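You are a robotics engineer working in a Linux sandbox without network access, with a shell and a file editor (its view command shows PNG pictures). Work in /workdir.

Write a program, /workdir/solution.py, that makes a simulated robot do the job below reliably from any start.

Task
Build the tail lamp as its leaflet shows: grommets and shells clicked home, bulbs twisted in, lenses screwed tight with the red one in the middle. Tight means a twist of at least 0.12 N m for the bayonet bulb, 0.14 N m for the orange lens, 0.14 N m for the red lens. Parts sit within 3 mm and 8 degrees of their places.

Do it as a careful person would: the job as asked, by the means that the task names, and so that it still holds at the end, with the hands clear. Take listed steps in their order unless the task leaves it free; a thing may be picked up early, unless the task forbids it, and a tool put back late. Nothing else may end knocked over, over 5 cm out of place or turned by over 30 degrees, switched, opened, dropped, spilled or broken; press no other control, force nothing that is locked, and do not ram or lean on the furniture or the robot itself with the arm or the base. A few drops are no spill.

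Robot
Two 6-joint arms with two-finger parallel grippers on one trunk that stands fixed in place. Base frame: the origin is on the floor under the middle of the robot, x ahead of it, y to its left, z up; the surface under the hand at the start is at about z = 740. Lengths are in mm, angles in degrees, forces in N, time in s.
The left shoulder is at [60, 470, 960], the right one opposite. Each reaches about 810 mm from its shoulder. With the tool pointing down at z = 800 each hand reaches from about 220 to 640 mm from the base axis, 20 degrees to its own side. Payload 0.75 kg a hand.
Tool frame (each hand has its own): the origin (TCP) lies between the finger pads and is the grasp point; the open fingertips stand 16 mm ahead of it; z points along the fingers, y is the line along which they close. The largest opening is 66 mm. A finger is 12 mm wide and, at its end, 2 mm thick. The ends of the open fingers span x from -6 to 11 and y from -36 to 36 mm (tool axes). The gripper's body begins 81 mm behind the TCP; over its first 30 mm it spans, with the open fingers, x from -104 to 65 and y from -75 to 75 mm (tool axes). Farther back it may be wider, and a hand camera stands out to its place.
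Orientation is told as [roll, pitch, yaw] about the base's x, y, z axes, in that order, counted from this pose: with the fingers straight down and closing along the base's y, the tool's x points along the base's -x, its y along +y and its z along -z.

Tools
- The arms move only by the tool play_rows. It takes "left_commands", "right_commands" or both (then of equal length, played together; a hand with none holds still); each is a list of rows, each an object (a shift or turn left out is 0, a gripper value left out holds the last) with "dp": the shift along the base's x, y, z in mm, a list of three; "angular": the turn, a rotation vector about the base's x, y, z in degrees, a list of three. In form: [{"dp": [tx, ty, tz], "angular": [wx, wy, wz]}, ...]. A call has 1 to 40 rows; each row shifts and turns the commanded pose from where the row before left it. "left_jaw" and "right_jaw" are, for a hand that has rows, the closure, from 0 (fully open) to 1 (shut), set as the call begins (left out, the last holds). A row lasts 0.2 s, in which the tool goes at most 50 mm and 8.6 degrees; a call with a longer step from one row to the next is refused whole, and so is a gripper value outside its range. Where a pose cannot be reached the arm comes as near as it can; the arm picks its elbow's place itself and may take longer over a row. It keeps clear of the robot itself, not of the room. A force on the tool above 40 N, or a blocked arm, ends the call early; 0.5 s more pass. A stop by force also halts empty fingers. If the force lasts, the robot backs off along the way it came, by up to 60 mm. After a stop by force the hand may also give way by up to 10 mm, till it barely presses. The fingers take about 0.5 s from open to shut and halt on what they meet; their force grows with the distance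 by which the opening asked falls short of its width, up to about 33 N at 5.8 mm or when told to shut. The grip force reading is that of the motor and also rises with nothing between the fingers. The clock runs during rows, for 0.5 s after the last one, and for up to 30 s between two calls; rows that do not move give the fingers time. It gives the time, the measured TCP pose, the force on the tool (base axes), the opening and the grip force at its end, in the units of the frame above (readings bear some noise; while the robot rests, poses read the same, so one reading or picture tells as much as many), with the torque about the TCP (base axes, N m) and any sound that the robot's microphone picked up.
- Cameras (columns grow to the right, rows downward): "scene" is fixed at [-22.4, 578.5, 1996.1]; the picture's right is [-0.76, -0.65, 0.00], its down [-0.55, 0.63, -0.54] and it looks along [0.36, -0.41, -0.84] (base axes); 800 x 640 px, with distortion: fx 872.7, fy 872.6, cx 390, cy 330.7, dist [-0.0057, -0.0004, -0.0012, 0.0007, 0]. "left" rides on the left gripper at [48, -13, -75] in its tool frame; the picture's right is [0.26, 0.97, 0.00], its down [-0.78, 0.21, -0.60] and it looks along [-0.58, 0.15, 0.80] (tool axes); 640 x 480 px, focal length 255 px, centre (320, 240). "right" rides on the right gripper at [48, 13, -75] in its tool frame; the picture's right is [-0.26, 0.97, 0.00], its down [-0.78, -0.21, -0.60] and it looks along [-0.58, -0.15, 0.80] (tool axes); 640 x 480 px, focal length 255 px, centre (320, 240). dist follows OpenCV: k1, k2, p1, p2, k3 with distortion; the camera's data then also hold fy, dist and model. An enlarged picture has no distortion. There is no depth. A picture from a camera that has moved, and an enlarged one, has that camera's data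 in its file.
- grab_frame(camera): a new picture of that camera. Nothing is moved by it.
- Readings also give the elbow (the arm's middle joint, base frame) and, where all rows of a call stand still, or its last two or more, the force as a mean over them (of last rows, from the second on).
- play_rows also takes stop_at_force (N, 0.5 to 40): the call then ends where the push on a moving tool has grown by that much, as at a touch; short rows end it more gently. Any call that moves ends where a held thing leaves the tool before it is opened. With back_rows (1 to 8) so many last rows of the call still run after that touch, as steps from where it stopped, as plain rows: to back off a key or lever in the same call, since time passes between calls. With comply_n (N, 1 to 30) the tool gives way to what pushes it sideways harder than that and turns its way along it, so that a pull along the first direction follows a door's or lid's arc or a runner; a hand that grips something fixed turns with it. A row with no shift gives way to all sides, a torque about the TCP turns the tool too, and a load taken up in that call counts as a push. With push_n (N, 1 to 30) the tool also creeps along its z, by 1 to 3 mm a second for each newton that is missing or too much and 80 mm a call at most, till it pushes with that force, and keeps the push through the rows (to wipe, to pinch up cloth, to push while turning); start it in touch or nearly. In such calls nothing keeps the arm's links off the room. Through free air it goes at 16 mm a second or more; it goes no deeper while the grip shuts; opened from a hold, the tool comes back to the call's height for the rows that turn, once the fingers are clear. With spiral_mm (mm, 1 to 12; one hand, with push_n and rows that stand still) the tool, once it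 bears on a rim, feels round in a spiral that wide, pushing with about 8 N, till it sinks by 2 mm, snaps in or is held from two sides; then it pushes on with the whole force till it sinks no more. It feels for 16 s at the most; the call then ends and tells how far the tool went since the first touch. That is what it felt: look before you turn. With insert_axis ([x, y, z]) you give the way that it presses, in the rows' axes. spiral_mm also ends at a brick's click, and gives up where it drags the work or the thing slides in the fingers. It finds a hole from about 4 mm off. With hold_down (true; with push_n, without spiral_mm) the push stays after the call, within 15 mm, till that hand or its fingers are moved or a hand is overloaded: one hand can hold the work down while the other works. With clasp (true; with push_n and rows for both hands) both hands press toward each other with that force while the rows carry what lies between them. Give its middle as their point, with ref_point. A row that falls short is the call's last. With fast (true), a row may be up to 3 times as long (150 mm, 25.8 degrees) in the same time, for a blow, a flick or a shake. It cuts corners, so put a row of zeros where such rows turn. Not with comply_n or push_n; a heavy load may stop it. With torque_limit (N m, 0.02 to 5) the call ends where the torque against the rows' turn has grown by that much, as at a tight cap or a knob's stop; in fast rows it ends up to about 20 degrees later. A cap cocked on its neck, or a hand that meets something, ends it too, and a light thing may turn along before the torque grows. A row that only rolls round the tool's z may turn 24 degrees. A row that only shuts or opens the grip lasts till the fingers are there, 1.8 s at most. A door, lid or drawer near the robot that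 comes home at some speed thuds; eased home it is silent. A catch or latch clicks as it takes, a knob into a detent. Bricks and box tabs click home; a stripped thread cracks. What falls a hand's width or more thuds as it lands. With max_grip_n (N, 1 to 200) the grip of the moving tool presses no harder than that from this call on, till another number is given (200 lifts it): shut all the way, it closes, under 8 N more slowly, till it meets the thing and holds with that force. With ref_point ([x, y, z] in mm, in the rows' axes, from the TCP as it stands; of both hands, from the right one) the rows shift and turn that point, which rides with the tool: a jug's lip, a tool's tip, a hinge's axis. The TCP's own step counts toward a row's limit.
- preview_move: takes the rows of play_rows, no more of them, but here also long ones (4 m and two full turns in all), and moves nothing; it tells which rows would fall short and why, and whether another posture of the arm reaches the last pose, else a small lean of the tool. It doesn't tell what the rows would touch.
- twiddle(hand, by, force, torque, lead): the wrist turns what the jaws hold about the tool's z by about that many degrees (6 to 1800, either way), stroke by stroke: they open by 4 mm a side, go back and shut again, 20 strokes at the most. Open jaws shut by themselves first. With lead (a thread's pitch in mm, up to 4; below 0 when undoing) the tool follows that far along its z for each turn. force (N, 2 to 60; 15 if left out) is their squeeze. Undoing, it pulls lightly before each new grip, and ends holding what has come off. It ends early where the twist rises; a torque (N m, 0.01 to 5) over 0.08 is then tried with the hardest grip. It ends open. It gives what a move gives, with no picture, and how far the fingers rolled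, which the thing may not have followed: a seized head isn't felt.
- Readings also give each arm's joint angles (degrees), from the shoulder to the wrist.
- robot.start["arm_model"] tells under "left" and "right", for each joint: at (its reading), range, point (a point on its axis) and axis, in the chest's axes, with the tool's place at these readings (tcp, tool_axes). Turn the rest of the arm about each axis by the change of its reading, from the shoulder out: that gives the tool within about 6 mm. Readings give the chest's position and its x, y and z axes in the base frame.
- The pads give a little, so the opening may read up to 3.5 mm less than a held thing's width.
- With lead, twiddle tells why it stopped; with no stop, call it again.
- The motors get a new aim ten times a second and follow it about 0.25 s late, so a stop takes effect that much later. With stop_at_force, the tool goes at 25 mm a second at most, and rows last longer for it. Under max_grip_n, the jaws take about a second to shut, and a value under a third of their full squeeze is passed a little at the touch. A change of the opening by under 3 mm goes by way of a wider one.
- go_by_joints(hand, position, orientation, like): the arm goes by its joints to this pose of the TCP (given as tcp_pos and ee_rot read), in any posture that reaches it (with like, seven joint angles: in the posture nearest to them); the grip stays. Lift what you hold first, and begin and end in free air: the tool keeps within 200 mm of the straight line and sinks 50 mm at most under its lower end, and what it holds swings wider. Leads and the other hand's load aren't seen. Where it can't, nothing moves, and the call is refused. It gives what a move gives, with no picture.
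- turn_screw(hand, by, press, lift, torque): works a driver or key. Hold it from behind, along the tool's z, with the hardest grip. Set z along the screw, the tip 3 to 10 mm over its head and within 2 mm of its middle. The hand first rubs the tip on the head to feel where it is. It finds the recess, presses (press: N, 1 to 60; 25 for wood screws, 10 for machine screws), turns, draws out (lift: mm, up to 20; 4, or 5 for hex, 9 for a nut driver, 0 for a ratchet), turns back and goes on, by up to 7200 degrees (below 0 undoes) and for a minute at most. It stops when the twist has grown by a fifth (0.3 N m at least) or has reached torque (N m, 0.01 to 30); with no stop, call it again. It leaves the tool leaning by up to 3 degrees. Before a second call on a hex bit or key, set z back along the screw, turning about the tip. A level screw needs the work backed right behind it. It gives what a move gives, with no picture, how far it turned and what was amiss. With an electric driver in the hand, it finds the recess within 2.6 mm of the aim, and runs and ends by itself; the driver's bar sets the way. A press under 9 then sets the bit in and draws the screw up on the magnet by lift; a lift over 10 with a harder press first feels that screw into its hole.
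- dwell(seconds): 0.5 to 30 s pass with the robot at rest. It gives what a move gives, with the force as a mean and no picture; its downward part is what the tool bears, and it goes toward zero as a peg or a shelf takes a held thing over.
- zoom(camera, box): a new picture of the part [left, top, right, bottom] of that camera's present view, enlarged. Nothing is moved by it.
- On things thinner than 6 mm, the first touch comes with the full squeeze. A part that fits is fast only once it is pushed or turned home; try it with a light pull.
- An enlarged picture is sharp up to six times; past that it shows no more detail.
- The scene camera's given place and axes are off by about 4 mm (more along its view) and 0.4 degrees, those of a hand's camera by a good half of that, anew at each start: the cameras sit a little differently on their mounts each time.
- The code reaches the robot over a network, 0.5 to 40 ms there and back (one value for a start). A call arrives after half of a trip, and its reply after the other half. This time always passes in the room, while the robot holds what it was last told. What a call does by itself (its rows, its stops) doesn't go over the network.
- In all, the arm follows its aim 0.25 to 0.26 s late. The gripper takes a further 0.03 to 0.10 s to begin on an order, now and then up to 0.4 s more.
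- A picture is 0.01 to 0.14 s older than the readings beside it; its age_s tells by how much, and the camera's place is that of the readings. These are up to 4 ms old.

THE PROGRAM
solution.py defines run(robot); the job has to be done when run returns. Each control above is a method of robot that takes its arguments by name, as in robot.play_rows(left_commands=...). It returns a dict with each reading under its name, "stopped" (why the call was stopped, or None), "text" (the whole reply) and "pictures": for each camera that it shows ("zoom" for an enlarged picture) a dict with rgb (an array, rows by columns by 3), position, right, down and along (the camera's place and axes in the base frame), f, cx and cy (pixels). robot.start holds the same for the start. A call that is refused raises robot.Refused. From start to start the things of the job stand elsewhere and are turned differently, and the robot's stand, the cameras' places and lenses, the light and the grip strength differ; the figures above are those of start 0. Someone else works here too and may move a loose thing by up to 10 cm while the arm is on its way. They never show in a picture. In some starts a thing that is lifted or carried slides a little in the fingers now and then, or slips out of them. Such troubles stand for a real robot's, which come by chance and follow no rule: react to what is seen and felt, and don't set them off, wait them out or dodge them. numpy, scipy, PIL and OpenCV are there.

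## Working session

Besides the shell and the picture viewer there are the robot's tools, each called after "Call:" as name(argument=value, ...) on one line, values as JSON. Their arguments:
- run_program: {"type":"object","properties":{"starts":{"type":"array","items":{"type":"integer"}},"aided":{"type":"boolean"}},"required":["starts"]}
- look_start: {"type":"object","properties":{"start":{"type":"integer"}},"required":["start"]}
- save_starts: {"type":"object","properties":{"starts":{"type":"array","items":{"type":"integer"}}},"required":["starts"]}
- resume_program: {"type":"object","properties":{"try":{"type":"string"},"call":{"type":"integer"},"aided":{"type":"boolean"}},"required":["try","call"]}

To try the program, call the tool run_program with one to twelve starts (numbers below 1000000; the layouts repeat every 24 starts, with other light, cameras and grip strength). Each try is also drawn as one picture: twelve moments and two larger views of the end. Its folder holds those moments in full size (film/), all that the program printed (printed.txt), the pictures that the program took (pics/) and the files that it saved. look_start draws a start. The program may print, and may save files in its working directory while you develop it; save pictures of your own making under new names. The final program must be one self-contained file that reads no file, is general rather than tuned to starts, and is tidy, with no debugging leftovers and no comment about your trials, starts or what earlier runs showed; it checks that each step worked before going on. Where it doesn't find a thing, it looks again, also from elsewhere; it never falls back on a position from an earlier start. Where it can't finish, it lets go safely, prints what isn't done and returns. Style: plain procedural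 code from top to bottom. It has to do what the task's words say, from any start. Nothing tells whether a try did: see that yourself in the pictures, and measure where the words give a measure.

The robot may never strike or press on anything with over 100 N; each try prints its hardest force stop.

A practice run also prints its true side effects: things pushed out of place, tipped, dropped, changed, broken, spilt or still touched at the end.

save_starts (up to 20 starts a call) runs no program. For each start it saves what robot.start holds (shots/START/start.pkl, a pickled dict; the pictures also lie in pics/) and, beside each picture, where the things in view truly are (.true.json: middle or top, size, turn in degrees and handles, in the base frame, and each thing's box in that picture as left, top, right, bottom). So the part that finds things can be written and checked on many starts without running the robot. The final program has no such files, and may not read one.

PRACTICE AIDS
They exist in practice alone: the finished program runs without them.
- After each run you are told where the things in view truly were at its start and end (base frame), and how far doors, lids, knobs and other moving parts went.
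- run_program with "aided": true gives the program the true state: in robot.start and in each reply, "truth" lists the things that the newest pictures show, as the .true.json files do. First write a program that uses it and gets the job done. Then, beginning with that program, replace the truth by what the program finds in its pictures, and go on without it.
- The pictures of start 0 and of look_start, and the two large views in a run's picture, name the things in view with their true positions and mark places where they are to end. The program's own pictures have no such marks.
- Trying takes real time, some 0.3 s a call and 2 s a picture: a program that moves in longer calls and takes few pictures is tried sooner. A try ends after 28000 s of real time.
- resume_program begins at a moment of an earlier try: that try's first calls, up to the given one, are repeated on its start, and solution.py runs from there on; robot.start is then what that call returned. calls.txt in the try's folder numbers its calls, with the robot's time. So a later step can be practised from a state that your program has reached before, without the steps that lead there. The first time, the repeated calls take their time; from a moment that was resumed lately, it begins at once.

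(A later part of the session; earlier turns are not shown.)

```bash
cd /workdir && grep -n go_by_joints runs/045_start82/calls.txt | tr '\n' ';'; echo; awk '$1>=395 && $1<=520 {printf "%s:%s:%s ", $1,$2,substr($4,1,4)}' runs/045_start82/calls.txt; echo; ls runs/045_start82/pics/*.png | sed 's/.*\///' | sort -n | tr '\n' ' ' | cut -c1-2200
```

```text
1:1 0.8 s go_by_joints;2:2 1.5 s go_by_joints;350:350 452.8 s go_by_joints;404:404 524.6 s go_by_joints;637:637 1566.6 s go_by_joints;732:732 2090.0 s go_by_joints;827:827 2622.2 s go_by_joints;
395:510.8:zoom 396:512.1:play 397:513.2:play 398:514.3:play 399:516.1:play 400:516.1:zoom 401:517.1:play 402:518.5:play 403:520.4:play 404:524.6:go_b 405:527.8:play 406:527.8:zoom 407:527.9:zoom 408:530.1:play 409:530.1:zoom 410:538.4:zoom 411:541.3:play 412:541.3:zoom 413:550.2:zoom 414:553.5:play 415:553.6:zoom 416:564.6:play 417:564.6:zoom 418:576.4:play 419:576.5:zoom 420:584.7:play 421:584.7:zoom 422:591.8:zoom 423:596.5:play 424:596.5:zoom 425:604.6:zoom 426:609.1:play 427:609.1:zoom 428:622.1:play 429:622.1:zoom 430:630.4:zoom 431:633.7:play 432:633.7:zoom 433:646.5:play 434:646.5:zoom 435:658.8:play 436:658.8:zoom 437:667.4:zoom 438:668.2:zoom 439:672.3:play 440:672.4:zoom 441:684.2:play 442:684.2:zoom 443:696.8:play 444:696.8:zoom 445:705.4:zoom 446:706.3:zoom 447:707.1:zoom 448:712.3:play 449:712.4:zoom 450:724.4:play 451:724.4:zoom 452:733.7:play 453:733.7:zoom 454:743.5:play 455:743.5:zoom 456:753.9:play 457:753.9:zoom 458:762.3:play 459:766.8:play 460:766.8:zoom 461:777.2:zoom 462:780.4:play 463:780.5:zoom 464:792.0:zoom 465:795.0:play 466:795.1:zoom 467:808.5:play 468:808.5:zoom 469:821.2:play 470:821.3:zoom 471:837.7:play 472:837.7:zoom 473:846.6:zoom 474:849.9:play 475:849.9:zoom 476:866.4:play 477:866.4:zoom 478:881.6:play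 479:881.7:zoom 480:894.9:play 481:894.9:zoom 482:910.4:play 483:910.4:zoom 484:925.9:play 485:926.0:zoom 486:941.5:play 487:941.5:zoom 488:954.4:play 489:954.4:zoom 490:967.0:play 491:967.0:zoom 492:979.4:play 493:979.4:zoom 494:993.1:play 495:993.1:zoom 496:1002.0:play 497:1002.0:zoom 498:1011.8:play 499:1011.8:zoom 500:1021.5:play 501:1021.6:zoom 502:1037.0:play 503:1037.0:zoom 504:1037.1:grab 505:1041.0:play 506:1041.9:play 507:1042.9:play 508:1043.6:play 509:1045.1:play 510:1047.3:play 511:1055.9:play 512:1055.9:zoom 513:1056.0:zoom 514:1057.6:play 515:1058.6:play 516:1059.3:play 517:1060.0:play 518:1060.0:zoom 519:1061.1:play 520:1062.0:play 
000_left.png 000_right.png 000_scene.png 006_right.png 009_right.png 012_right.png 014_right.png 017_right.png 021_left.png 024_left.png 027_left.png 029_left.png 032_left.png 034_zoom.png 037_zoom.png 039_zoom.png 043_zoom.png 046_zoom.png 049_zoom.png 050_right.png 060_zoom.png 061_zoom.png 068_zoom.png 079_zoom.png 095_zoom.png 096_right.png 105_zoom.png 123_zoom.png 124_left.png 134_zoom.png 135_zoom.png 142_zoom.png 154_zoom.png 167_zoom.png 168_left.png 181_zoom.png 182_zoom.png 197_zoom.png 199_zoom.png 200_left.png 210_zoom.png 211_zoom.png 228_zoom.png 231_zoom.png 232_left.png 239_zoom.png 240_zoom.png 257_zoom.png 260_zoom.png 261_left.png 268_zoom.png 269_zoom.png 275_zoom.png 283_zoom.png 285_zoom.png 286_left.png 294_zoom.png 295_zoom.png 305_zoom.png 313_zoom.png 315_zoom.png 316_left.png 326_zoom.png 327_zoom.png 333_zoom.png 341_zoom.png 344_zoom.png 345_left.png 354_zoom.png 355_zoom.png 358_zoom.png 377_zoom.png 379_zoom.png 380_left.png 394_zoom.png 395_zoom.png 397_zoom.png 398_left.png 407_zoom.png 408_zoom.png 412_zoom.png 416_zoom.png 420_zoom.png 432_zoom.png 433_zoom.png 436_zoom.png 439_zoom.png 445_zoom.png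 451_zoom.png 452_zoom.png 454_zoom.png 455_zoom.png 457_zoom.png 458_zoom.png 461_zoom.png 463_zoom.png 465_zoom.png 468_zoom.png 469_zoom.png 471_zoom.png 472_zoom.png 474_zoom.png 477_zoom.png 478_zoom.png 480_zoom.png 482_zoom.png 485_zoom.png 486_zoom.png 487_zoom.png 489_zoom.png 491_zoom.png 494_zoom.png 495_zoom.png 496_zoom.png 497_zoom.png 499_zoom.png 501_zoom.png 504_zoom.png 506_zoom.png 508_zoom.png 511_zoom.png 512_zoom.png 515_zoom.png 516_zoom.png 518_zoom.png 520_zoom.png 523_zoom.png 525_zoom.png 526_zoom.png 528_zoom.png 531_zoom.png 533_zoom.png 535_zoom.png 537_zoom.png 540_zoom.png 542_zoom.png 544_zoom.png 546_zoom.png 549_zoom.png 551_zoom.png 553_zoom.png 555_zoom.png 557_zoom.png 560_zoom.png 561_right.png 569_zoom.png 570_zoom.png 575_zoom.png 599_zoom.png 603_zoom.png 604_zoom.png 606_zoom.png 608_zoom.png 610_zoom.png 612_zoom.png 614_zoom.png 617_zoom.png 619_zoom.png 620_zoom.png 622_zoom.png 624_zoom.png 626_zoom.png 628_zoom.png 631_zoom.png 632_zoom.png 633_zoom.png 635_zoom.png 637_zoom.png 639_zo
```

View /workdir/runs/045_start82/film.png

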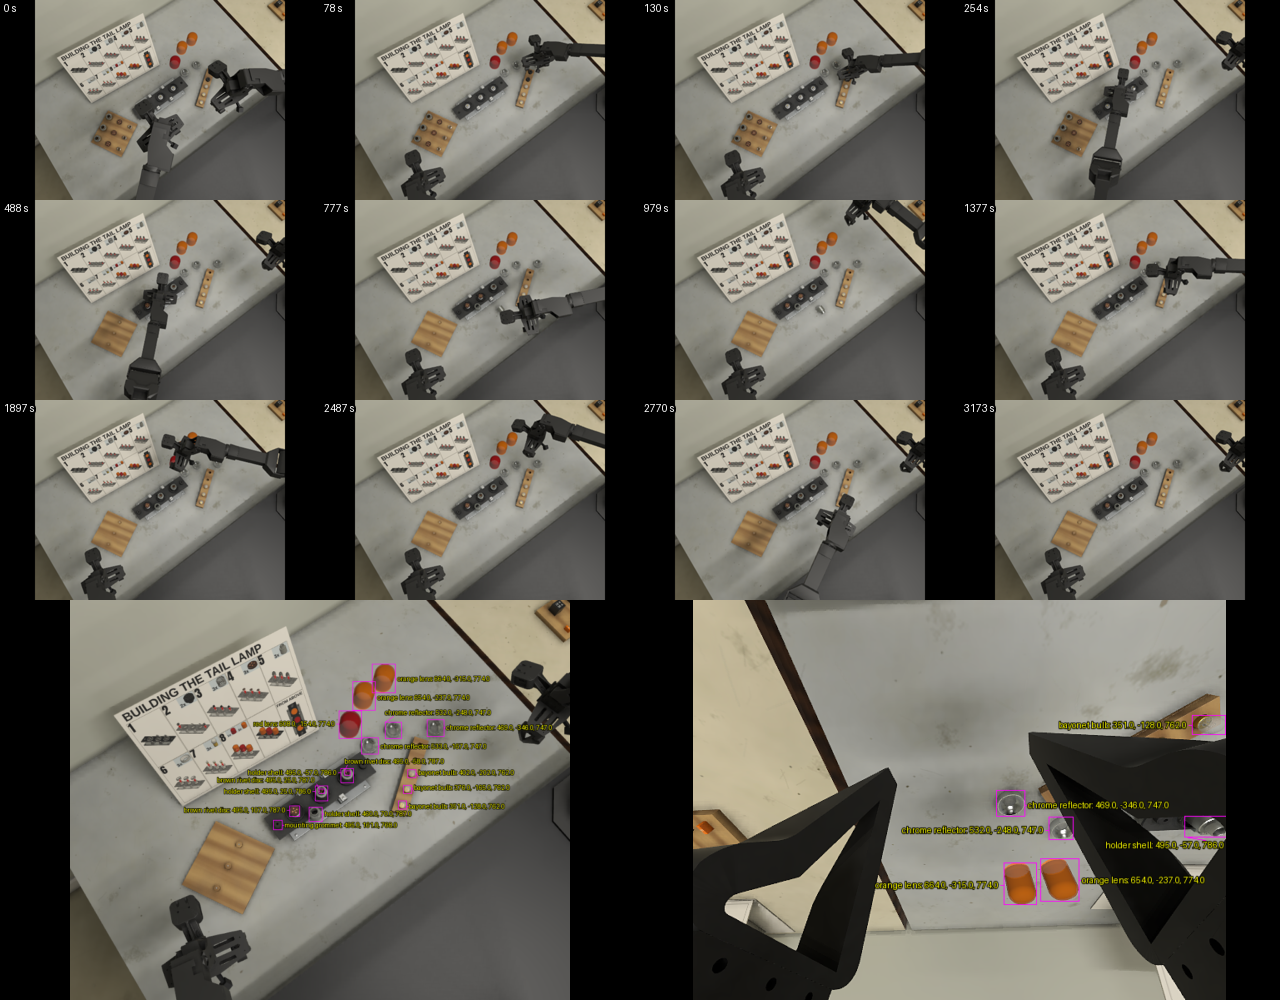

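```bash
cd /workdir && cmp solution.py tmp/final_045.py && echo same && wc solution.py && ls runs | tail -14 && for d in runs/045_*; do echo $d $(grep -c go_by_joints $d/calls.txt) $(wc -l < $d/calls.txt) "$(tail -1 $d/printed.txt)"; done
```

```text
same
 1611 10027 75587 solution.py
044_start78
044_start79
045_start80
045_start81
045_start82
045_start83
045_start84
045_start85
045_start86
045_start87
045_start88
045_start89
045_start90
045_start91
runs/045_start80 2 986 The tail lamp is built.
runs/045_start81 2 1045 The tail lamp is built.
runs/045_start82 7 919 Not done: tighten the left orange lens
runs/045_start83 2 1035 The tail lamp is built.
runs/045_start84 2 1048 The tail lamp is built.
runs/045_start85 2 970 The tail lamp is built.
runs/045_start86 2 1046 The tail lamp is built.
runs/045_start87 2 1083 The tail lamp is built.
runs/045_start88 2 1071 The tail lamp is built.
runs/045_start89 3 1041 The tail lamp is built.
runs/045_start90 4 1135 The tail lamp is built.
runs/045_start91 2 1019 The tail lamp is built.
```

```bash
cd /workdir && ls runs/045_start82/ && sed -n 335,410p runs/045_start82/calls.txt | cut -c1-220
```

```text
calls.txt
film
film.png
pics
printed.txt
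solution.py
335 429.7 s play_rows
336 429.7 s zoom
337 434.9 s play_rows
338 435.0 s zoom
339 435.0 s grab_frame
340 437.6 s play_rows
341 438.5 s play_rows
342 439.2 s play_rows
343 440.0 s play_rows
344 440.7 s play_rows
345 442.2 s play_rows
346 444.4 s play_rows
347 449.2 s play_rows
348 450.3 s play_rows
349 452.0 s play_rows
350 452.8 s go_by_joints
351 454.5 s play_rows
352 454.6 s zoom
353 454.6 s zoom
354 458.9 s play_rows
355 458.9 s zoom
356 459.0 s grab_frame
357 461.8 s play_rows
358 462.7 s play_rows
359 463.6 s play_rows
360 464.4 s play_rows
361 465.9 s play_rows
362 468.1 s play_rows
363 472.4 s play_rows
364 472.4 s zoom
365 472.5 s zoom
366 474.4 s play_rows
367 475.9 s play_rows
368 476.9 s play_rows
369 476.9 s zoom
370 478.9 s play_rows
371 480.5 s play_rows
372 481.4 s play_rows
373 481.4 s zoom
374 483.3 s play_rows
375 484.8 s play_rows
376 486.0 s play_rows
377 486.0 s zoom
378 487.6 s play_rows
379 488.6 s play_rows
380 489.7 s play_rows
381 490.7 s play_rows
382 491.8 s play_rows
383 492.7 s play_rows
384 493.5 s play_rows
385 494.4 s play_rows
386 495.3 s play_rows
387 496.9 s play_rows
388 496.9 s zoom
389 497.0 s zoom
390 499.2 s play_rows
391 500.8 s play_rows
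392 500.8 s zoom
393 509.5 s play_rows
394 510.8 s play_rows
395 510.8 s zoom
396 512.1 s play_rows
397 513.2 s play_rows
398 514.3 s play_rows
399 516.1 s play_rows
400 516.1 s zoom
401 517.1 s play_rows
402 518.5 s play_rows
403 520.4 s play_rows
404 524.6 s go_by_joints
405 527.8 s play_rows
406 527.8 s zoom
407 527.9 s zoom
408 530.1 s play_rows
409 530.1 s zoom
410 538.4 s zoom
```

```bash
cd /workdir && cat runs/045_start82/printed.txt; for s in 89 90; do echo == $s; cat runs/045_start$s/printed.txt; grep -n go_by_joints runs/045_start$s/calls.txt; done; ls runs/045_start82/pics | grep png | awk -F_ '$1>=330 && $1<=445' | tr '\n' ' '
```

```text
Stopped: no shell was found within reach
Not done: put in the left shell
Not done: click home the left shell
Not done: put in the left reflector
Not done: put in the middle reflector
Not done: put in the right reflector
Not done: put in the left bulb
Not done: put in the middle bulb
Not done: put in the right bulb
Not done: tighten the left bulb
Not done: tighten the middle bulb
Not done: tighten the right bulb
Not done: put in the left orange lens
Not done: put in the middle red lens
Not done: put in the right orange lens
Not done: tighten the right orange lens
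Not done: tighten the middle red lens
Not done: tighten the left orange lens
== 89
The tail lamp is built.
1:1 0.8 s go_by_joints
2:2 1.5 s go_by_joints
692:692 884.2 s go_by_joints
== 90
The tail lamp is built.
1:1 0.8 s go_by_joints
2:2 1.5 s go_by_joints
722:722 946.5 s go_by_joints
766:766 1024.4 s go_by_joints
333_zoom.png 341_zoom.png 344_zoom.png 345_left.png 354_zoom.png 355_zoom.png 358_zoom.png 377_zoom.png 379_zoom.png 380_left.png 394_zoom.png 395_zoom.png 397_zoom.png 398_left.png 407_zoom.png 408_zoom.png 412_zoom.png 416_zoom.png 420_zoom.png 432_zoom.png 433_zoom.png 436_zoom.png 439_zoom.png 445_zoom.png 
```

```bash
cd /workdir && sed -n 1,520p solution.py
```

```text
"""Builds the three-lamp tail light: grommets, springs, discs, shells, reflectors, bulbs, lenses.

Lengths are in mm and angles in degrees. The arms' readings are off by a few degrees, so the hand
cameras first calibrate each arm against the base plate; every pose below is then a true one.
"""
import re
from types import SimpleNamespace

import cv2
import numpy as np
from scipy.spatial.transform import Rotation

HANDS = ("left", "right")
SIDE = {"left": -1.0, "right": 1.0}
UP = np.array([0.0, 0.0, 1.0])
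DOWNWARD = np.diag([-1.0, 1.0, -1.0])
UPPER_ARM, FOREARM, HAND = np.array([59.55, 0.0, 300.0]), 300.0, 199.74
PAD = np.array([3.65, 0.0, 12.0])  # where the fingertips pinch, in tool axes
END = np.array([3.65, 0.0, 15.7])  # where they end
OPENING = 66.0
TABLE, PLATE_TOP = 740.0, 766.0

# Each joint rests off its aim by SAG, give or take PLAY, and yields by 1 / STIFFNESS degrees per N m.
SAG = np.array([0, 1.23, 0.43, 0, 0.08, 0])
PLAY = np.array([0.13, 0.84, 0.35, 0.15, 0.17, 0.14])
STIFFNESS = np.array([5.0, 5.5, 5.0, 3.0, 3.0, 3.0])

# The estimate holds, per arm, six joint offsets, the shoulder's shift, the camera's shift and turn and
# the shoulder's droop; then the plate's place and yaw.
ARM = {"left": slice(0, 16), "right": slice(16, 32)}
PLATE = slice(32, 36)
ARM_SPREAD = [0.4, 0.4, 0.3, 1.5, 2.5, 2.5, 4, 4, 2, 1.8, 1.8, 1.8, 0.2, 0.2, 0.2, 0.2]
ARM_DRIFT = [0.01, 0.02, 0.02, 0.04, 0.04, 0.04, 0.2, 0.2, 0.2, 0, 0, 0, 0, 0, 0, 0]


class Trouble(Exception):
    """A step that could not be done."""


# ---------------------------------------------------------------- geometry

def rz(angle):
    c, s = np.cos(np.radians(angle)), np.sin(np.radians(angle))
    return np.array([[c, -s, 0], [s, c, 0], [0, 0, 1.0]])


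def ry(angle):
    c, s = np.cos(np.radians(angle)), np.sin(np.radians(angle))
    return np.array([[c, 0, s], [0, 1.0, 0], [-s, 0, c]])


def turned(vector):
    return cv2.Rodrigues(np.radians(np.asarray(vector, float)))[0]


def turn_of(matrix):
    return Rotation.from_matrix(matrix).as_rotvec(degrees=True)


def around(angle):
    return (angle + 180) % 360 - 180


def apart(a, b):
    """The level distance between two points."""
    return np.linalg.norm(a[:2] - b[:2])


def attitude(heading, tilt):
    """Tool axes with the fingers leaning towards the heading and closing level across it."""
    return rz(heading) @ ry(-tilt) @ DOWNWARD


def shoulder(hand):
    return np.array([60.0, -470.0 * SIDE[hand], 960.0])


def bearing(hand, point):
    d = point[:2] - shoulder(hand)[:2]
    return np.degrees(np.arctan2(d[1], d[0]))


def forward(hand, q):
    s = SIDE[hand]
    upper = rz(s * q[0]) @ ry(q[1])
    fore = upper @ ry(q[2])
    axes = fore @ rz(s * q[3]) @ ry(q[4]) @ rz(s * q[5])
    return shoulder(hand) + upper @ UPPER_ARM + fore[:, 2] * FOREARM + axes[:, 2] * HAND, axes


def inverse(hand, tcp, axes):
    s = SIDE[hand]
    wrist = tcp - axes[:, 2] * HAND - shoulder(hand)
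    length = np.linalg.norm(UPPER_ARM)
    crank = np.arctan2(UPPER_ARM[0], UPPER_ARM[2])
    bend = np.arccos(np.clip((wrist @ wrist - length ** 2 - FOREARM ** 2) / (2 * length * FOREARM), -1, 1))
    lean = np.arctan2(np.hypot(wrist[0], wrist[1]), wrist[2]) - crank
    lean -= np.arctan2(FOREARM * np.sin(bend), length + FOREARM * np.cos(bend))
    q1, q2, q3 = np.degrees([np.arctan2(wrist[1], wrist[0]), lean, bend + crank])
    m = (rz(q1) @ ry(q2 + q3)).T @ axes
    q4, q5, q6 = np.degrees([np.arctan2(m[1, 2], m[0, 2]), np.arccos(np.clip(m[2, 2], -1, 1)),
                             np.arctan2(m[2, 1], -m[2, 0])])
    return np.array([s * q1, q2, q3, s * q4, q5, s * q6])


def lever(q):
    """How much more than usual the arm's weight bears on the shoulder."""
    return np.sin(np.radians(q[1] + 11)) + np.sin(np.radians(q[1] + q[2])) - 1.7


def sag(q):
    return SAG + [0, 0.75 * lever(q), 0, 0, 0, 0]


def joint_error(estimate, hand, q):
    """By how much the joints truly stand off their readings q."""
    arm = estimate[ARM[hand]]
    error = arm[:6].copy()
    error[1] += arm[15] * lever(q)
    return error


def true_pose(estimate, hand, q):
    tcp, axes = forward(hand, q + joint_error(estimate, hand, q))
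    return tcp + estimate[ARM[hand]][6:9], axes


def joints_for(w, hand, point, heading, tilt, tip=PAD):
    """The readings at which the tool's point tip truly is at point."""
    axes = attitude(heading, tilt)
    q = inverse(hand, point - axes @ tip - w.estimate[ARM[hand]][6:9], axes)
    return q - joint_error(w.estimate, hand, q)


def tip_place(w, hand, tip=PAD, q=None):
    tcp, axes = true_pose(w.estimate, hand, w.arm[hand].q if q is None else q)
    return tcp + axes @ tip


def jacobian(function, x, step=1e-3):
    here = function(x)
    return np.array([(function(x + d) - here) / step for d in np.eye(len(x)) * step]).T


def on_plate(w, x, y, z):
    plate = w.estimate[PLATE]
    return plate[:3] + rz(plate[3]) @ [x, y, z]


# ---------------------------------------------------------------- moving

def read_pose(reply, hand):
    axes = Rotation.from_euler("xyz", reply[hand + "_ee_rot"], degrees=True).as_matrix() @ DOWNWARD
    return np.array(reply[hand + "_tcp_pos"], float), axes


def note(w, reply):
    """Takes over the readings and the sounds of a reply."""
    for hand in HANDS:
        arm = w.arm[hand]
        arm.pose = read_pose(reply, hand)
        arm.q = inverse(hand, *arm.pose)
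        arm.gap = reply[hand + "_finger_gap"]
        arm.load = reply[hand + "_contact_force"][2]
        arm.twist = reply[hand + "_moment"][2]
    for sound in re.findall("snap|pop", str(reply.get("heard"))):
        w.snaps += sound == "snap"
        w.popped = max(w.popped + (1 if sound == "pop" else -1), 0)


def new_world(robot):
    w = SimpleNamespace(robot=robot, arm={}, working="left", loose=[], built=[], holders=[], shunned=[],
                        clicked={}, snaps=0, popped=0)
    w.estimate = np.r_[np.zeros(32), 500.0, 0.0, PLATE_TOP, 0.0]
    w.spread = np.diag(np.r_[ARM_SPREAD, ARM_SPREAD, 100, 100, 0.3, 10] ** 2)
    for hand in HANDS:
        tcp, axes = read_pose(robot.start, hand)
        camera = robot.start["pictures"][hand]
        w.arm[hand] = SimpleNamespace(aim=None, ahead=np.zeros(6), heading=0.0, tilt=0.0, held=None,
                                      f=camera["f"], centre=np.array([camera["cx"], camera["cy"]]),
                                      mount=(axes.T @ (camera["position"] - tcp), axes.T @ camera_axes(camera)))
    note(w, robot.start)
    return w


def aim_of(w, hand):
    return inverse(hand, *w.arm[hand].aim)


def take_aim(w, hand):
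    """Sets the arm's aim outright to where it stands in free air; rows only tell changes of the aim."""
    arm = w.arm[hand]
    q = arm.q - sag(arm.q)
    arm.aim, arm.ahead = forward(hand, q), np.zeros(6)
    angles = Rotation.from_matrix(arm.aim[1] @ DOWNWARD).as_euler("xyz", degrees=True)
    try:
        note(w, w.robot.go_by_joints(hand=hand, position=arm.aim[0].tolist(), orientation=angles.tolist(),
                                     like=np.insert(q, 2, 0).tolist()))
    except w.robot.Refused:
        pass


def send(w, hand, aims, **options):
    """Plays the rows that lead the aim through these joint angles."""
    arm = w.arm[hand]
    poses = [arm.aim]
    for q in aims:
        (place, axes), (goal, goal_axes) = poses[-1], forward(hand, q)
        turn = turn_of(goal_axes @ axes.T)
        count = 1 + int(max(np.linalg.norm(goal - place) / 48, np.linalg.norm(turn) / 8.3))
        poses += [(place + (goal - place) * k / count, turned(turn * k / count) @ axes) for k in range(1, count + 1)]
    for first in range(0, len(poses) - 1, 40):
        leg = poses[first:first + 41]
        rows = [{"dp": (b[0] - a[0]).tolist(), "angular": turn_of(b[1] @ a[1].T).tolist()}
                for a, b in zip(leg, leg[1:])]
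        reply = w.robot.play_rows(**{hand + "_commands": rows}, **options)
        note(w, reply)
        arm.aim = leg[-1]
        if reply["stopped"]:
            axes = true_pose(w.estimate, hand, arm.q)[1]
            arm.aim = forward(hand, arm.q - sag(arm.q))
            arm.heading = bearing(hand, arm.pose[0]) + around(np.degrees(np.arctan2(-axes[0, 1], axes[1, 1]))
                                                              - bearing(hand, arm.pose[0]))
            arm.tilt = np.degrees(np.arctan2(-axes[2, 0], -axes[2, 2]))
            raise Trouble(reply["stopped"])


def yielding(w, hand, force, tip=PAD):
    """By how much the joints' aims must lead for tip to bear down with this force."""
    slope = jacobian(lambda q: tip_place(w, hand, tip, q), w.arm[hand].q)
    return -force * np.degrees(slope[2]) / 1000 / STIFFNESS


def follow(w, hand, path, speed, lead=0, **options):
    """Leads the joints gently along a fine path, each aimed ahead by its play; speed is in mm a row."""
    arm = w.arm[hand]
    poses = [forward(hand, q) for q in path]
    cost = [max(np.linalg.norm(b[0] - a[0]) / speed, np.linalg.norm(turn_of(b[1] @ a[1].T)) / 5.5, abs(step).max() / 9)
            for a, b, step in zip(poses, poses[1:], np.diff(path, axis=0))]
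    clock = np.r_[0, np.cumsum(np.array(cost) + 1e-6)]
    count = int(clock[-1]) + 5
    pace = np.minimum(np.minimum(np.arange(1, count + 1) / 3, np.arange(count, 0, -1) ** 1.5 / 8), 1)
    rows = np.array([np.interp(np.r_[0, np.cumsum(pace)] / pace.sum() * clock[-1], clock, q) for q in path.T]).T
    aims = []
    for q, step in zip(rows[1:], np.diff(rows, axis=0)):
        arm.ahead = np.where(abs(step) > 0.01, np.sign(step), arm.ahead)
        aims.append(q - sag(q) + arm.ahead * PLAY + lead)
    send(w, hand, aims, **options)


def straight(w, hand, start, goal, tip):
    """The joint path that takes tip along a straight line between two (point, heading, tilt) poses."""
    poses = np.linspace(np.r_[tuple(start)], np.r_[tuple(goal)], 16)
    return np.array([joints_for(w, hand, pose[:3], *pose[3:], tip) for pose in poses])


def straight_from_here(w, hand, goal, tip):
    arm = w.arm[hand]
    path = straight(w, hand, (tip_place(w, hand, tip), arm.heading, arm.tilt), goal, tip)
    return path + np.outer(np.linspace(1, 0, len(path)), arm.q - path[0])


def within_reach(q):
    return q[0] < 66 and q[1] < 68.5 and 33 < q[2] < 160 and 14 < q[4] < 118 and abs(q[3]) < 125 and abs(q[5]) < 165


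def reaching(w, hand, point, heading, tilt, tip):
    """The pose, with as much more tilt as the arm needs to get there."""
    while tilt < 65 and joints_for(w, hand, point, heading, tilt, tip)[2] < 32:
        tilt += 1
    return point, heading, tilt


def glide(w, hand, point, tip=PAD, speed=8, lean=None, **options):
    """Moves the tool's point tip slowly straight to point, changing to the heading and tilt in lean."""
    arm = w.arm[hand]
    goal = reaching(w, hand, point, *(lean or (arm.heading, arm.tilt)), tip)
    follow(w, hand, straight_from_here(w, hand, goal, tip), speed, **options)
    arm.heading, arm.tilt = goal[1:]


def carry(w, hand, point, heading, tilt, tip=PAD, level=865, **options):
    """Moves tip up to the level, across by the joints, and down to point."""
    arm, here = w.arm[hand], tip_place(w, hand, tip)
    lifted = reaching(w, hand, np.r_[here[:2], max(here[2], level)], arm.heading, arm.tilt, tip)
    above = reaching(w, hand, np.r_[point[:2], max(point[2], level)], heading, tilt, tip)
    up, down = straight_from_here(w, hand, lifted, tip), straight(w, hand, above, (point, heading, tilt), tip)
    across = np.linspace(up[-1], down[0], 32)
    for q in across[1:-1]:
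        place = tip_place(w, hand, tip, q)
        q[1] -= np.degrees(max(level - place[2], 0) / np.linalg.norm((place - shoulder(hand))[:2]))
    follow(w, hand, np.vstack([up, across, down]), 28, **options)
    arm.heading, arm.tilt = heading, tilt
    if np.linalg.norm(tip_place(w, hand, tip) - point) > 14:
        take_aim(w, hand)
        glide(w, hand, point, tip)


def nudge(w, hand, shift, tip=PAD):
    """Shifts tip a little with the shoulder and the wrist, which answer best to small steps."""
    arm = w.arm[hand]
    slope = jacobian(lambda q: tip_place(w, hand, tip, q), arm.q)
    free = [1, 3, 4] if shift[2] else [3, 4]
    step = np.zeros(6)
    step[free] = np.linalg.solve(slope[:len(free), free], shift[:len(free)])
    ahead = np.where(abs(step) > 0.05, np.sign(step), arm.ahead)
    aim = aim_of(w, hand) + (ahead - arm.ahead) * PLAY * [0, 1, 0, 0.6, 0.6, 0]
    arm.ahead = ahead
    count = 1 + int(np.linalg.norm(shift) / 2)
    send(w, hand, aim + np.outer(np.arange(1, count + 1) / count, step))


def approach(w, hand, point, tip=PAD, within=0.6):
    """Lowers tip onto point in short steps, mending its side error on the way; ends if it bears on something."""
    arm = w.arm[hand]
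    if tip_place(w, hand, tip)[2] > point[2] + 13:
        glide(w, hand, point + 8 * UP, tip)
    for step in range(14):
        error = point - tip_place(w, hand, tip)
        aside = np.linalg.norm(error[:2])
        if arm.load > 6 or aside > 15 or (aside < within * (1 + step / 12) and error[2] > -1.2):
            return
        down = max(0.6 * error[2], -3.5) if error[2] < -1.2 and aside < 2 - error[2] / 2 else 0
        nudge(w, hand, np.r_[0.8 * error[:2] * (aside > within / 2), down], tip)


def push(w, hand, force, tip=PAD):
    """Bears down on what tip touches by so many newtons more, without a side load."""
    send(w, hand, aim_of(w, hand) + np.outer([1 / 3, 2 / 3, 1], yielding(w, hand, force, tip)))


def jaw(hand, gap):
    return {hand + "_jaw": float(np.clip(1 - gap / OPENING, 0, 1))}


def slacken(w, hand, rows=1, **options):
    """Aims the shoulder at where it stands, so that it neither presses nor creeps."""
    arm, aim = w.arm[hand], aim_of(w, hand)
    aim[1], arm.ahead[1] = (arm.q - sag(arm.q))[1], 0
    send(w, hand, [aim] * rows, **options)


# ---------------------------------------------------------------- seeing
# A model is a table of edge samples: place (3), direction (3), outward normal (3) and the sign of the
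# change in brightness along that normal (0 where it may be either).

FINGER_HULLS = [[[8.4, -0.2, 15.7], [-1.1, -0.2, 15.7], [8.4, 2.2, 15.7], [-1.1, 2.2, 15.7],
                 [-28, 7, -58], [-28, 30, -58], [21, 28, -44], [21, 5, -44]],
                [[21, 5, -42], [21, 28, -42], [28, 5, -50], [28, 27, -50],
                 [20, 7, -72], [20, 30, -72], [-20, 7, -72], [-20, 30, -72]]]
SOCKETS = (82.0, 0.0, -82.0)
HOLES = (136.0, -136.0)


def camera_axes(picture):
    u, _, v = np.linalg.svd(np.array([picture["right"], picture["down"], picture["along"]]).T)
    return u @ v


def mount_pose(w, estimate, hand):
    """The camera's true place and axes in the tool frame."""
    arm, (place, axes) = estimate[ARM[hand]], w.arm[hand].mount
    return place + arm[9:12], turned(arm[12:15]) @ axes


def camera_pose(w, estimate, view):
    tcp, tool = true_pose(estimate, view.hand, view.q)
    place, axes = mount_pose(w, estimate, view.hand)
    return tcp + tool @ place, tool @ axes


def seen_from(camera, place, axes):
    """The pose of a thing in the camera's frame."""
    return camera[1].T @ (place - camera[0]), camera[1].T @ axes


def pixels(view, points):
    return points[..., :2] / np.maximum(points[..., 2:], 1) * view.f + view.centre


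def look(w, hand, box=None):
    """A picture of the hand's camera, or of a part of it, with the fingers masked."""
    if box is None:
        picture = w.robot.grab_frame(camera=hand)["pictures"][hand]
    else:
        picture = w.robot.zoom(camera=hand, box=box)["pictures"]["zoom"]
    arm = w.arm[hand]
    tool = camera_axes(picture) @ arm.mount[1].T
    view = SimpleNamespace(hand=hand, gap=arm.gap, rgb=picture["rgb"], f=picture["f"],
                           centre=np.array([picture["cx"], picture["cy"]]) - 0.5,
                           q=inverse(hand, picture["position"] - tool @ arm.mount[0], tool))
    view.image = cv2.GaussianBlur(view.rgb.astype(np.float32), (0, 0), 0.7)
    view.mask = finger_mask(w, view)
    return view


def finger_mask(w, view):
    place, axes = mount_pose(w, w.estimate, view.hand)
    mask = np.zeros(view.rgb.shape[:2], np.uint8)
    for side in (-1, 1):
        for hull in FINGER_HULLS:
            corners = pixels(view, ((np.array(hull) + [0, view.gap / 2, 0]) * [1, side, 1] - place) @ axes)
            cv2.fillConvexPoly(mask, cv2.convexHull(corners.astype(np.int32)), 1)
    return cv2.dilate(mask, np.ones((11, 11))) > 0


def circle(centre, radius, sign, count=48):
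    angle = (np.arange(count) + 0.5) * 2 * np.pi / count
    normal = np.c_[np.cos(angle), np.sin(angle), 0 * angle]
    return np.c_[centre + radius * normal, np.cross(UP, normal), normal, np.full(count, sign)]


def line(a, b, normal, sign, count):
    a, b = np.array(a, float), np.array(b, float)
    share = (np.arange(count)[:, None] + 0.5) / count
    return np.c_[a + share * (b - a), np.tile(np.r_[(b - a) / np.linalg.norm(b - a), normal, sign], (count, 1))]


def flanks(centre, radius, low, high, sign, eye, count=6):
    """The two outlines of an upright cylinder."""
    d = eye[:2] - centre[:2]
    out = []
    for side in (-1, 1):
        angle = np.arctan2(d[1], d[0]) + side * np.arccos(min(radius / np.linalg.norm(d), 1))
        normal = np.array([np.cos(angle), np.sin(angle), 0])
        out.append(line(np.r_[centre[:2], low] + radius * normal, np.r_[centre[:2], high] + radius * normal,
                        normal, sign, count))
    return np.vstack(out)


def hidden(points, eye, tubes, boxes=()):
    """Which points lie behind upright tubes (x, y, inner and outer radius, bottom, top) or boxes."""
    ray = eye - points
    ray[abs(ray) < 1e-9] = 1e-9
    clear = 0.3 / np.linalg.norm(ray, axis=1)
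    out = np.zeros(len(points), bool)
    for x, y, inner, outer, bottom, top in tubes:
        a, b = (bottom + 0.05 - points[:, 2]) / ray[:, 2], (top - 0.05 - points[:, 2]) / ray[:, 2]
        enter, leave = np.maximum(np.minimum(a, b), clear), np.minimum(np.maximum(a, b), 1)
        off = points[:, :2] - [x, y]
        nearest = np.clip(-(off * ray[:, :2]).sum(1) / (ray[:, :2] ** 2).sum(1), enter, leave)
        r0, r1, r2 = (np.linalg.norm(off + t[:, None] * ray[:, :2], axis=1) for t in (nearest, enter, leave))
        out |= (leave > enter) & (r0 < outer - 0.05) & (np.maximum(r1, r2) > inner + 0.05)
    for low, high in boxes:
        a, b = (np.array(low) + 0.05 - points) / ray, (np.array(high) - 0.05 - points) / ray
        out |= np.maximum(np.minimum(a, b).max(1), clear) < np.minimum(np.maximum(a, b).min(1), 1)
    return out


def projected(view, samples, pose):
    """Pixels and picture normals of the samples, and which of them are in sight."""
    points = samples[:, :3] @ pose[1].T + pose[0]
    at = pixels(view, points)
    way = pixels(view, points + 0.05 * samples[:, 3:6] @ pose[1].T) - at
    normal = np.c_[way[:, 1], -way[:, 0]] / (np.linalg.norm(way, axis=1)[:, None] + 1e-12)
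    outward = pixels(view, points + 0.05 * samples[:, 6:9] @ pose[1].T) - at
    normal *= np.sign((outward * normal).sum(1) + 1e-12)[:, None]
    size = np.array(view.mask.shape[::-1])
    inside = np.clip(at, 0, size - 1).astype(int)
    sight = (points[:, 2] > 5) & (at > 3).all(1) & (at < size - 4).all(1) & ~view.mask[inside[:, 1], inside[:, 0]]
    return at, normal, sight


def find_edges(view, at, normal, sign, reach):
    """The offset along each normal to the most likely edge, and its weight."""
    steps = np.arange(-reach - 1, reach + 1.01, 0.5)
    across = np.c_[-normal[:, 1], normal[:, 0]][:, None]
    spots = (at[:, None] + steps[None, :, None] * normal[:, None]).astype(np.float32)
    profile = sum(cv2.remap(view.image, (spots + k * across).astype(np.float32), None, cv2.INTER_LINEAR,
                            borderMode=cv2.BORDER_REPLICATE) for k in (-1, 0, 1)) / 3
    change = (profile[:, 2:] - profile[:, :-2]) / (2 * np.sqrt(profile.mean((1, 2), keepdims=True) + 4))
    slope = np.where(sign[:, None] == 0, np.sqrt((change ** 2).mean(2)), change.mean(2) * sign[:, None])
    steps = steps[1:-1]
    peak = (slope[:, 1:-1] >= slope[:, 2:]) & (slope[:, 1:-1] > slope[:, :-2])
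    score = peak * np.minimum(slope[:, 1:-1], 1) * np.exp(-0.85 * (steps[1:-1] / reach) ** 2)
    best, row = score.argmax(1) + 1, np.arange(len(at))
    a, b, c = slope[row, best - 1], slope[row, best], slope[row, best + 1]
    offset = steps[best] + np.clip(0.25 * (a - c) / np.minimum(a - 2 * b + c, -1e-6), -0.5, 0.5)
    return offset, (score.max(1) > 0.08) * np.clip(b / 0.6, 0, 1)


def fit(view, model, pose_of, mean, spread, reaches, start=None):
    """Fits parameters with a Gaussian prior to the edges; gives them, their spread and the share found."""
    x, prior = (mean if start is None else start).copy(), np.linalg.inv(spread)
    for reach in reaches:
        pose = pose_of(x)
        samples = model(-pose[1].T @ pose[0])
        at, normal, sight = projected(view, samples, pose)
        if sight.sum() < 12:
            return mean, spread, 0.0
        samples, at, normal = samples[sight], at[sight], normal[sight]
        offset, weight = find_edges(view, at, normal, samples[:, 9], reach)

        def shift(v):
            place, axes = pose_of(v)
            return (pixels(view, samples[:, :3] @ axes.T + place) * normal).sum(1)

        slope, step, miss = jacobian(shift, x), np.zeros(len(x)), offset
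        for scale in (reach / 2, reach / 3, reach / 4):
            trust = weight / (1 + (miss / scale) ** 2) / (reach / 2) ** 2
            information = prior + slope.T @ (slope * trust[:, None])
            step = np.linalg.solve(information, slope.T @ (trust * offset) + prior @ (mean - x))
            miss = offset - slope @ step
        x += step
    return x, np.linalg.inv(information), float(np.mean((weight > 0.2) & (abs(miss) < reach / 2)))


# ---------------------------------------------------------------- calibrating

def finger_model(w, view):
    camera = w.arm[view.hand].mount[0]
    out = []
    for side in (-1, 1):
        near, far, root, outer, ridge = (np.array([x, side * (view.gap / 2 + y), z]) for x, y, z in (
            (8.43, -0.24, 15.66), (-1.14, -0.24, 15.66), (-21.84, 5.47, -42), (8.43, 2.2, 15.66), (17.64, 22, -30)))
        out.append(line(outer + 0.04 * (ridge - outer), ridge, [0, side, 0], 1, 20))
        if view.gap / 2 - side * camera[1] > 12:
            out.append(line(0.8 * near + 0.2 * far, 0.2 * near + 0.8 * far, UP, 1, 8))
            out.append(line(far + 0.04 * (root - far), root, [-1, 0, 0.3], 1, 20))
    return np.vstack(out)
```

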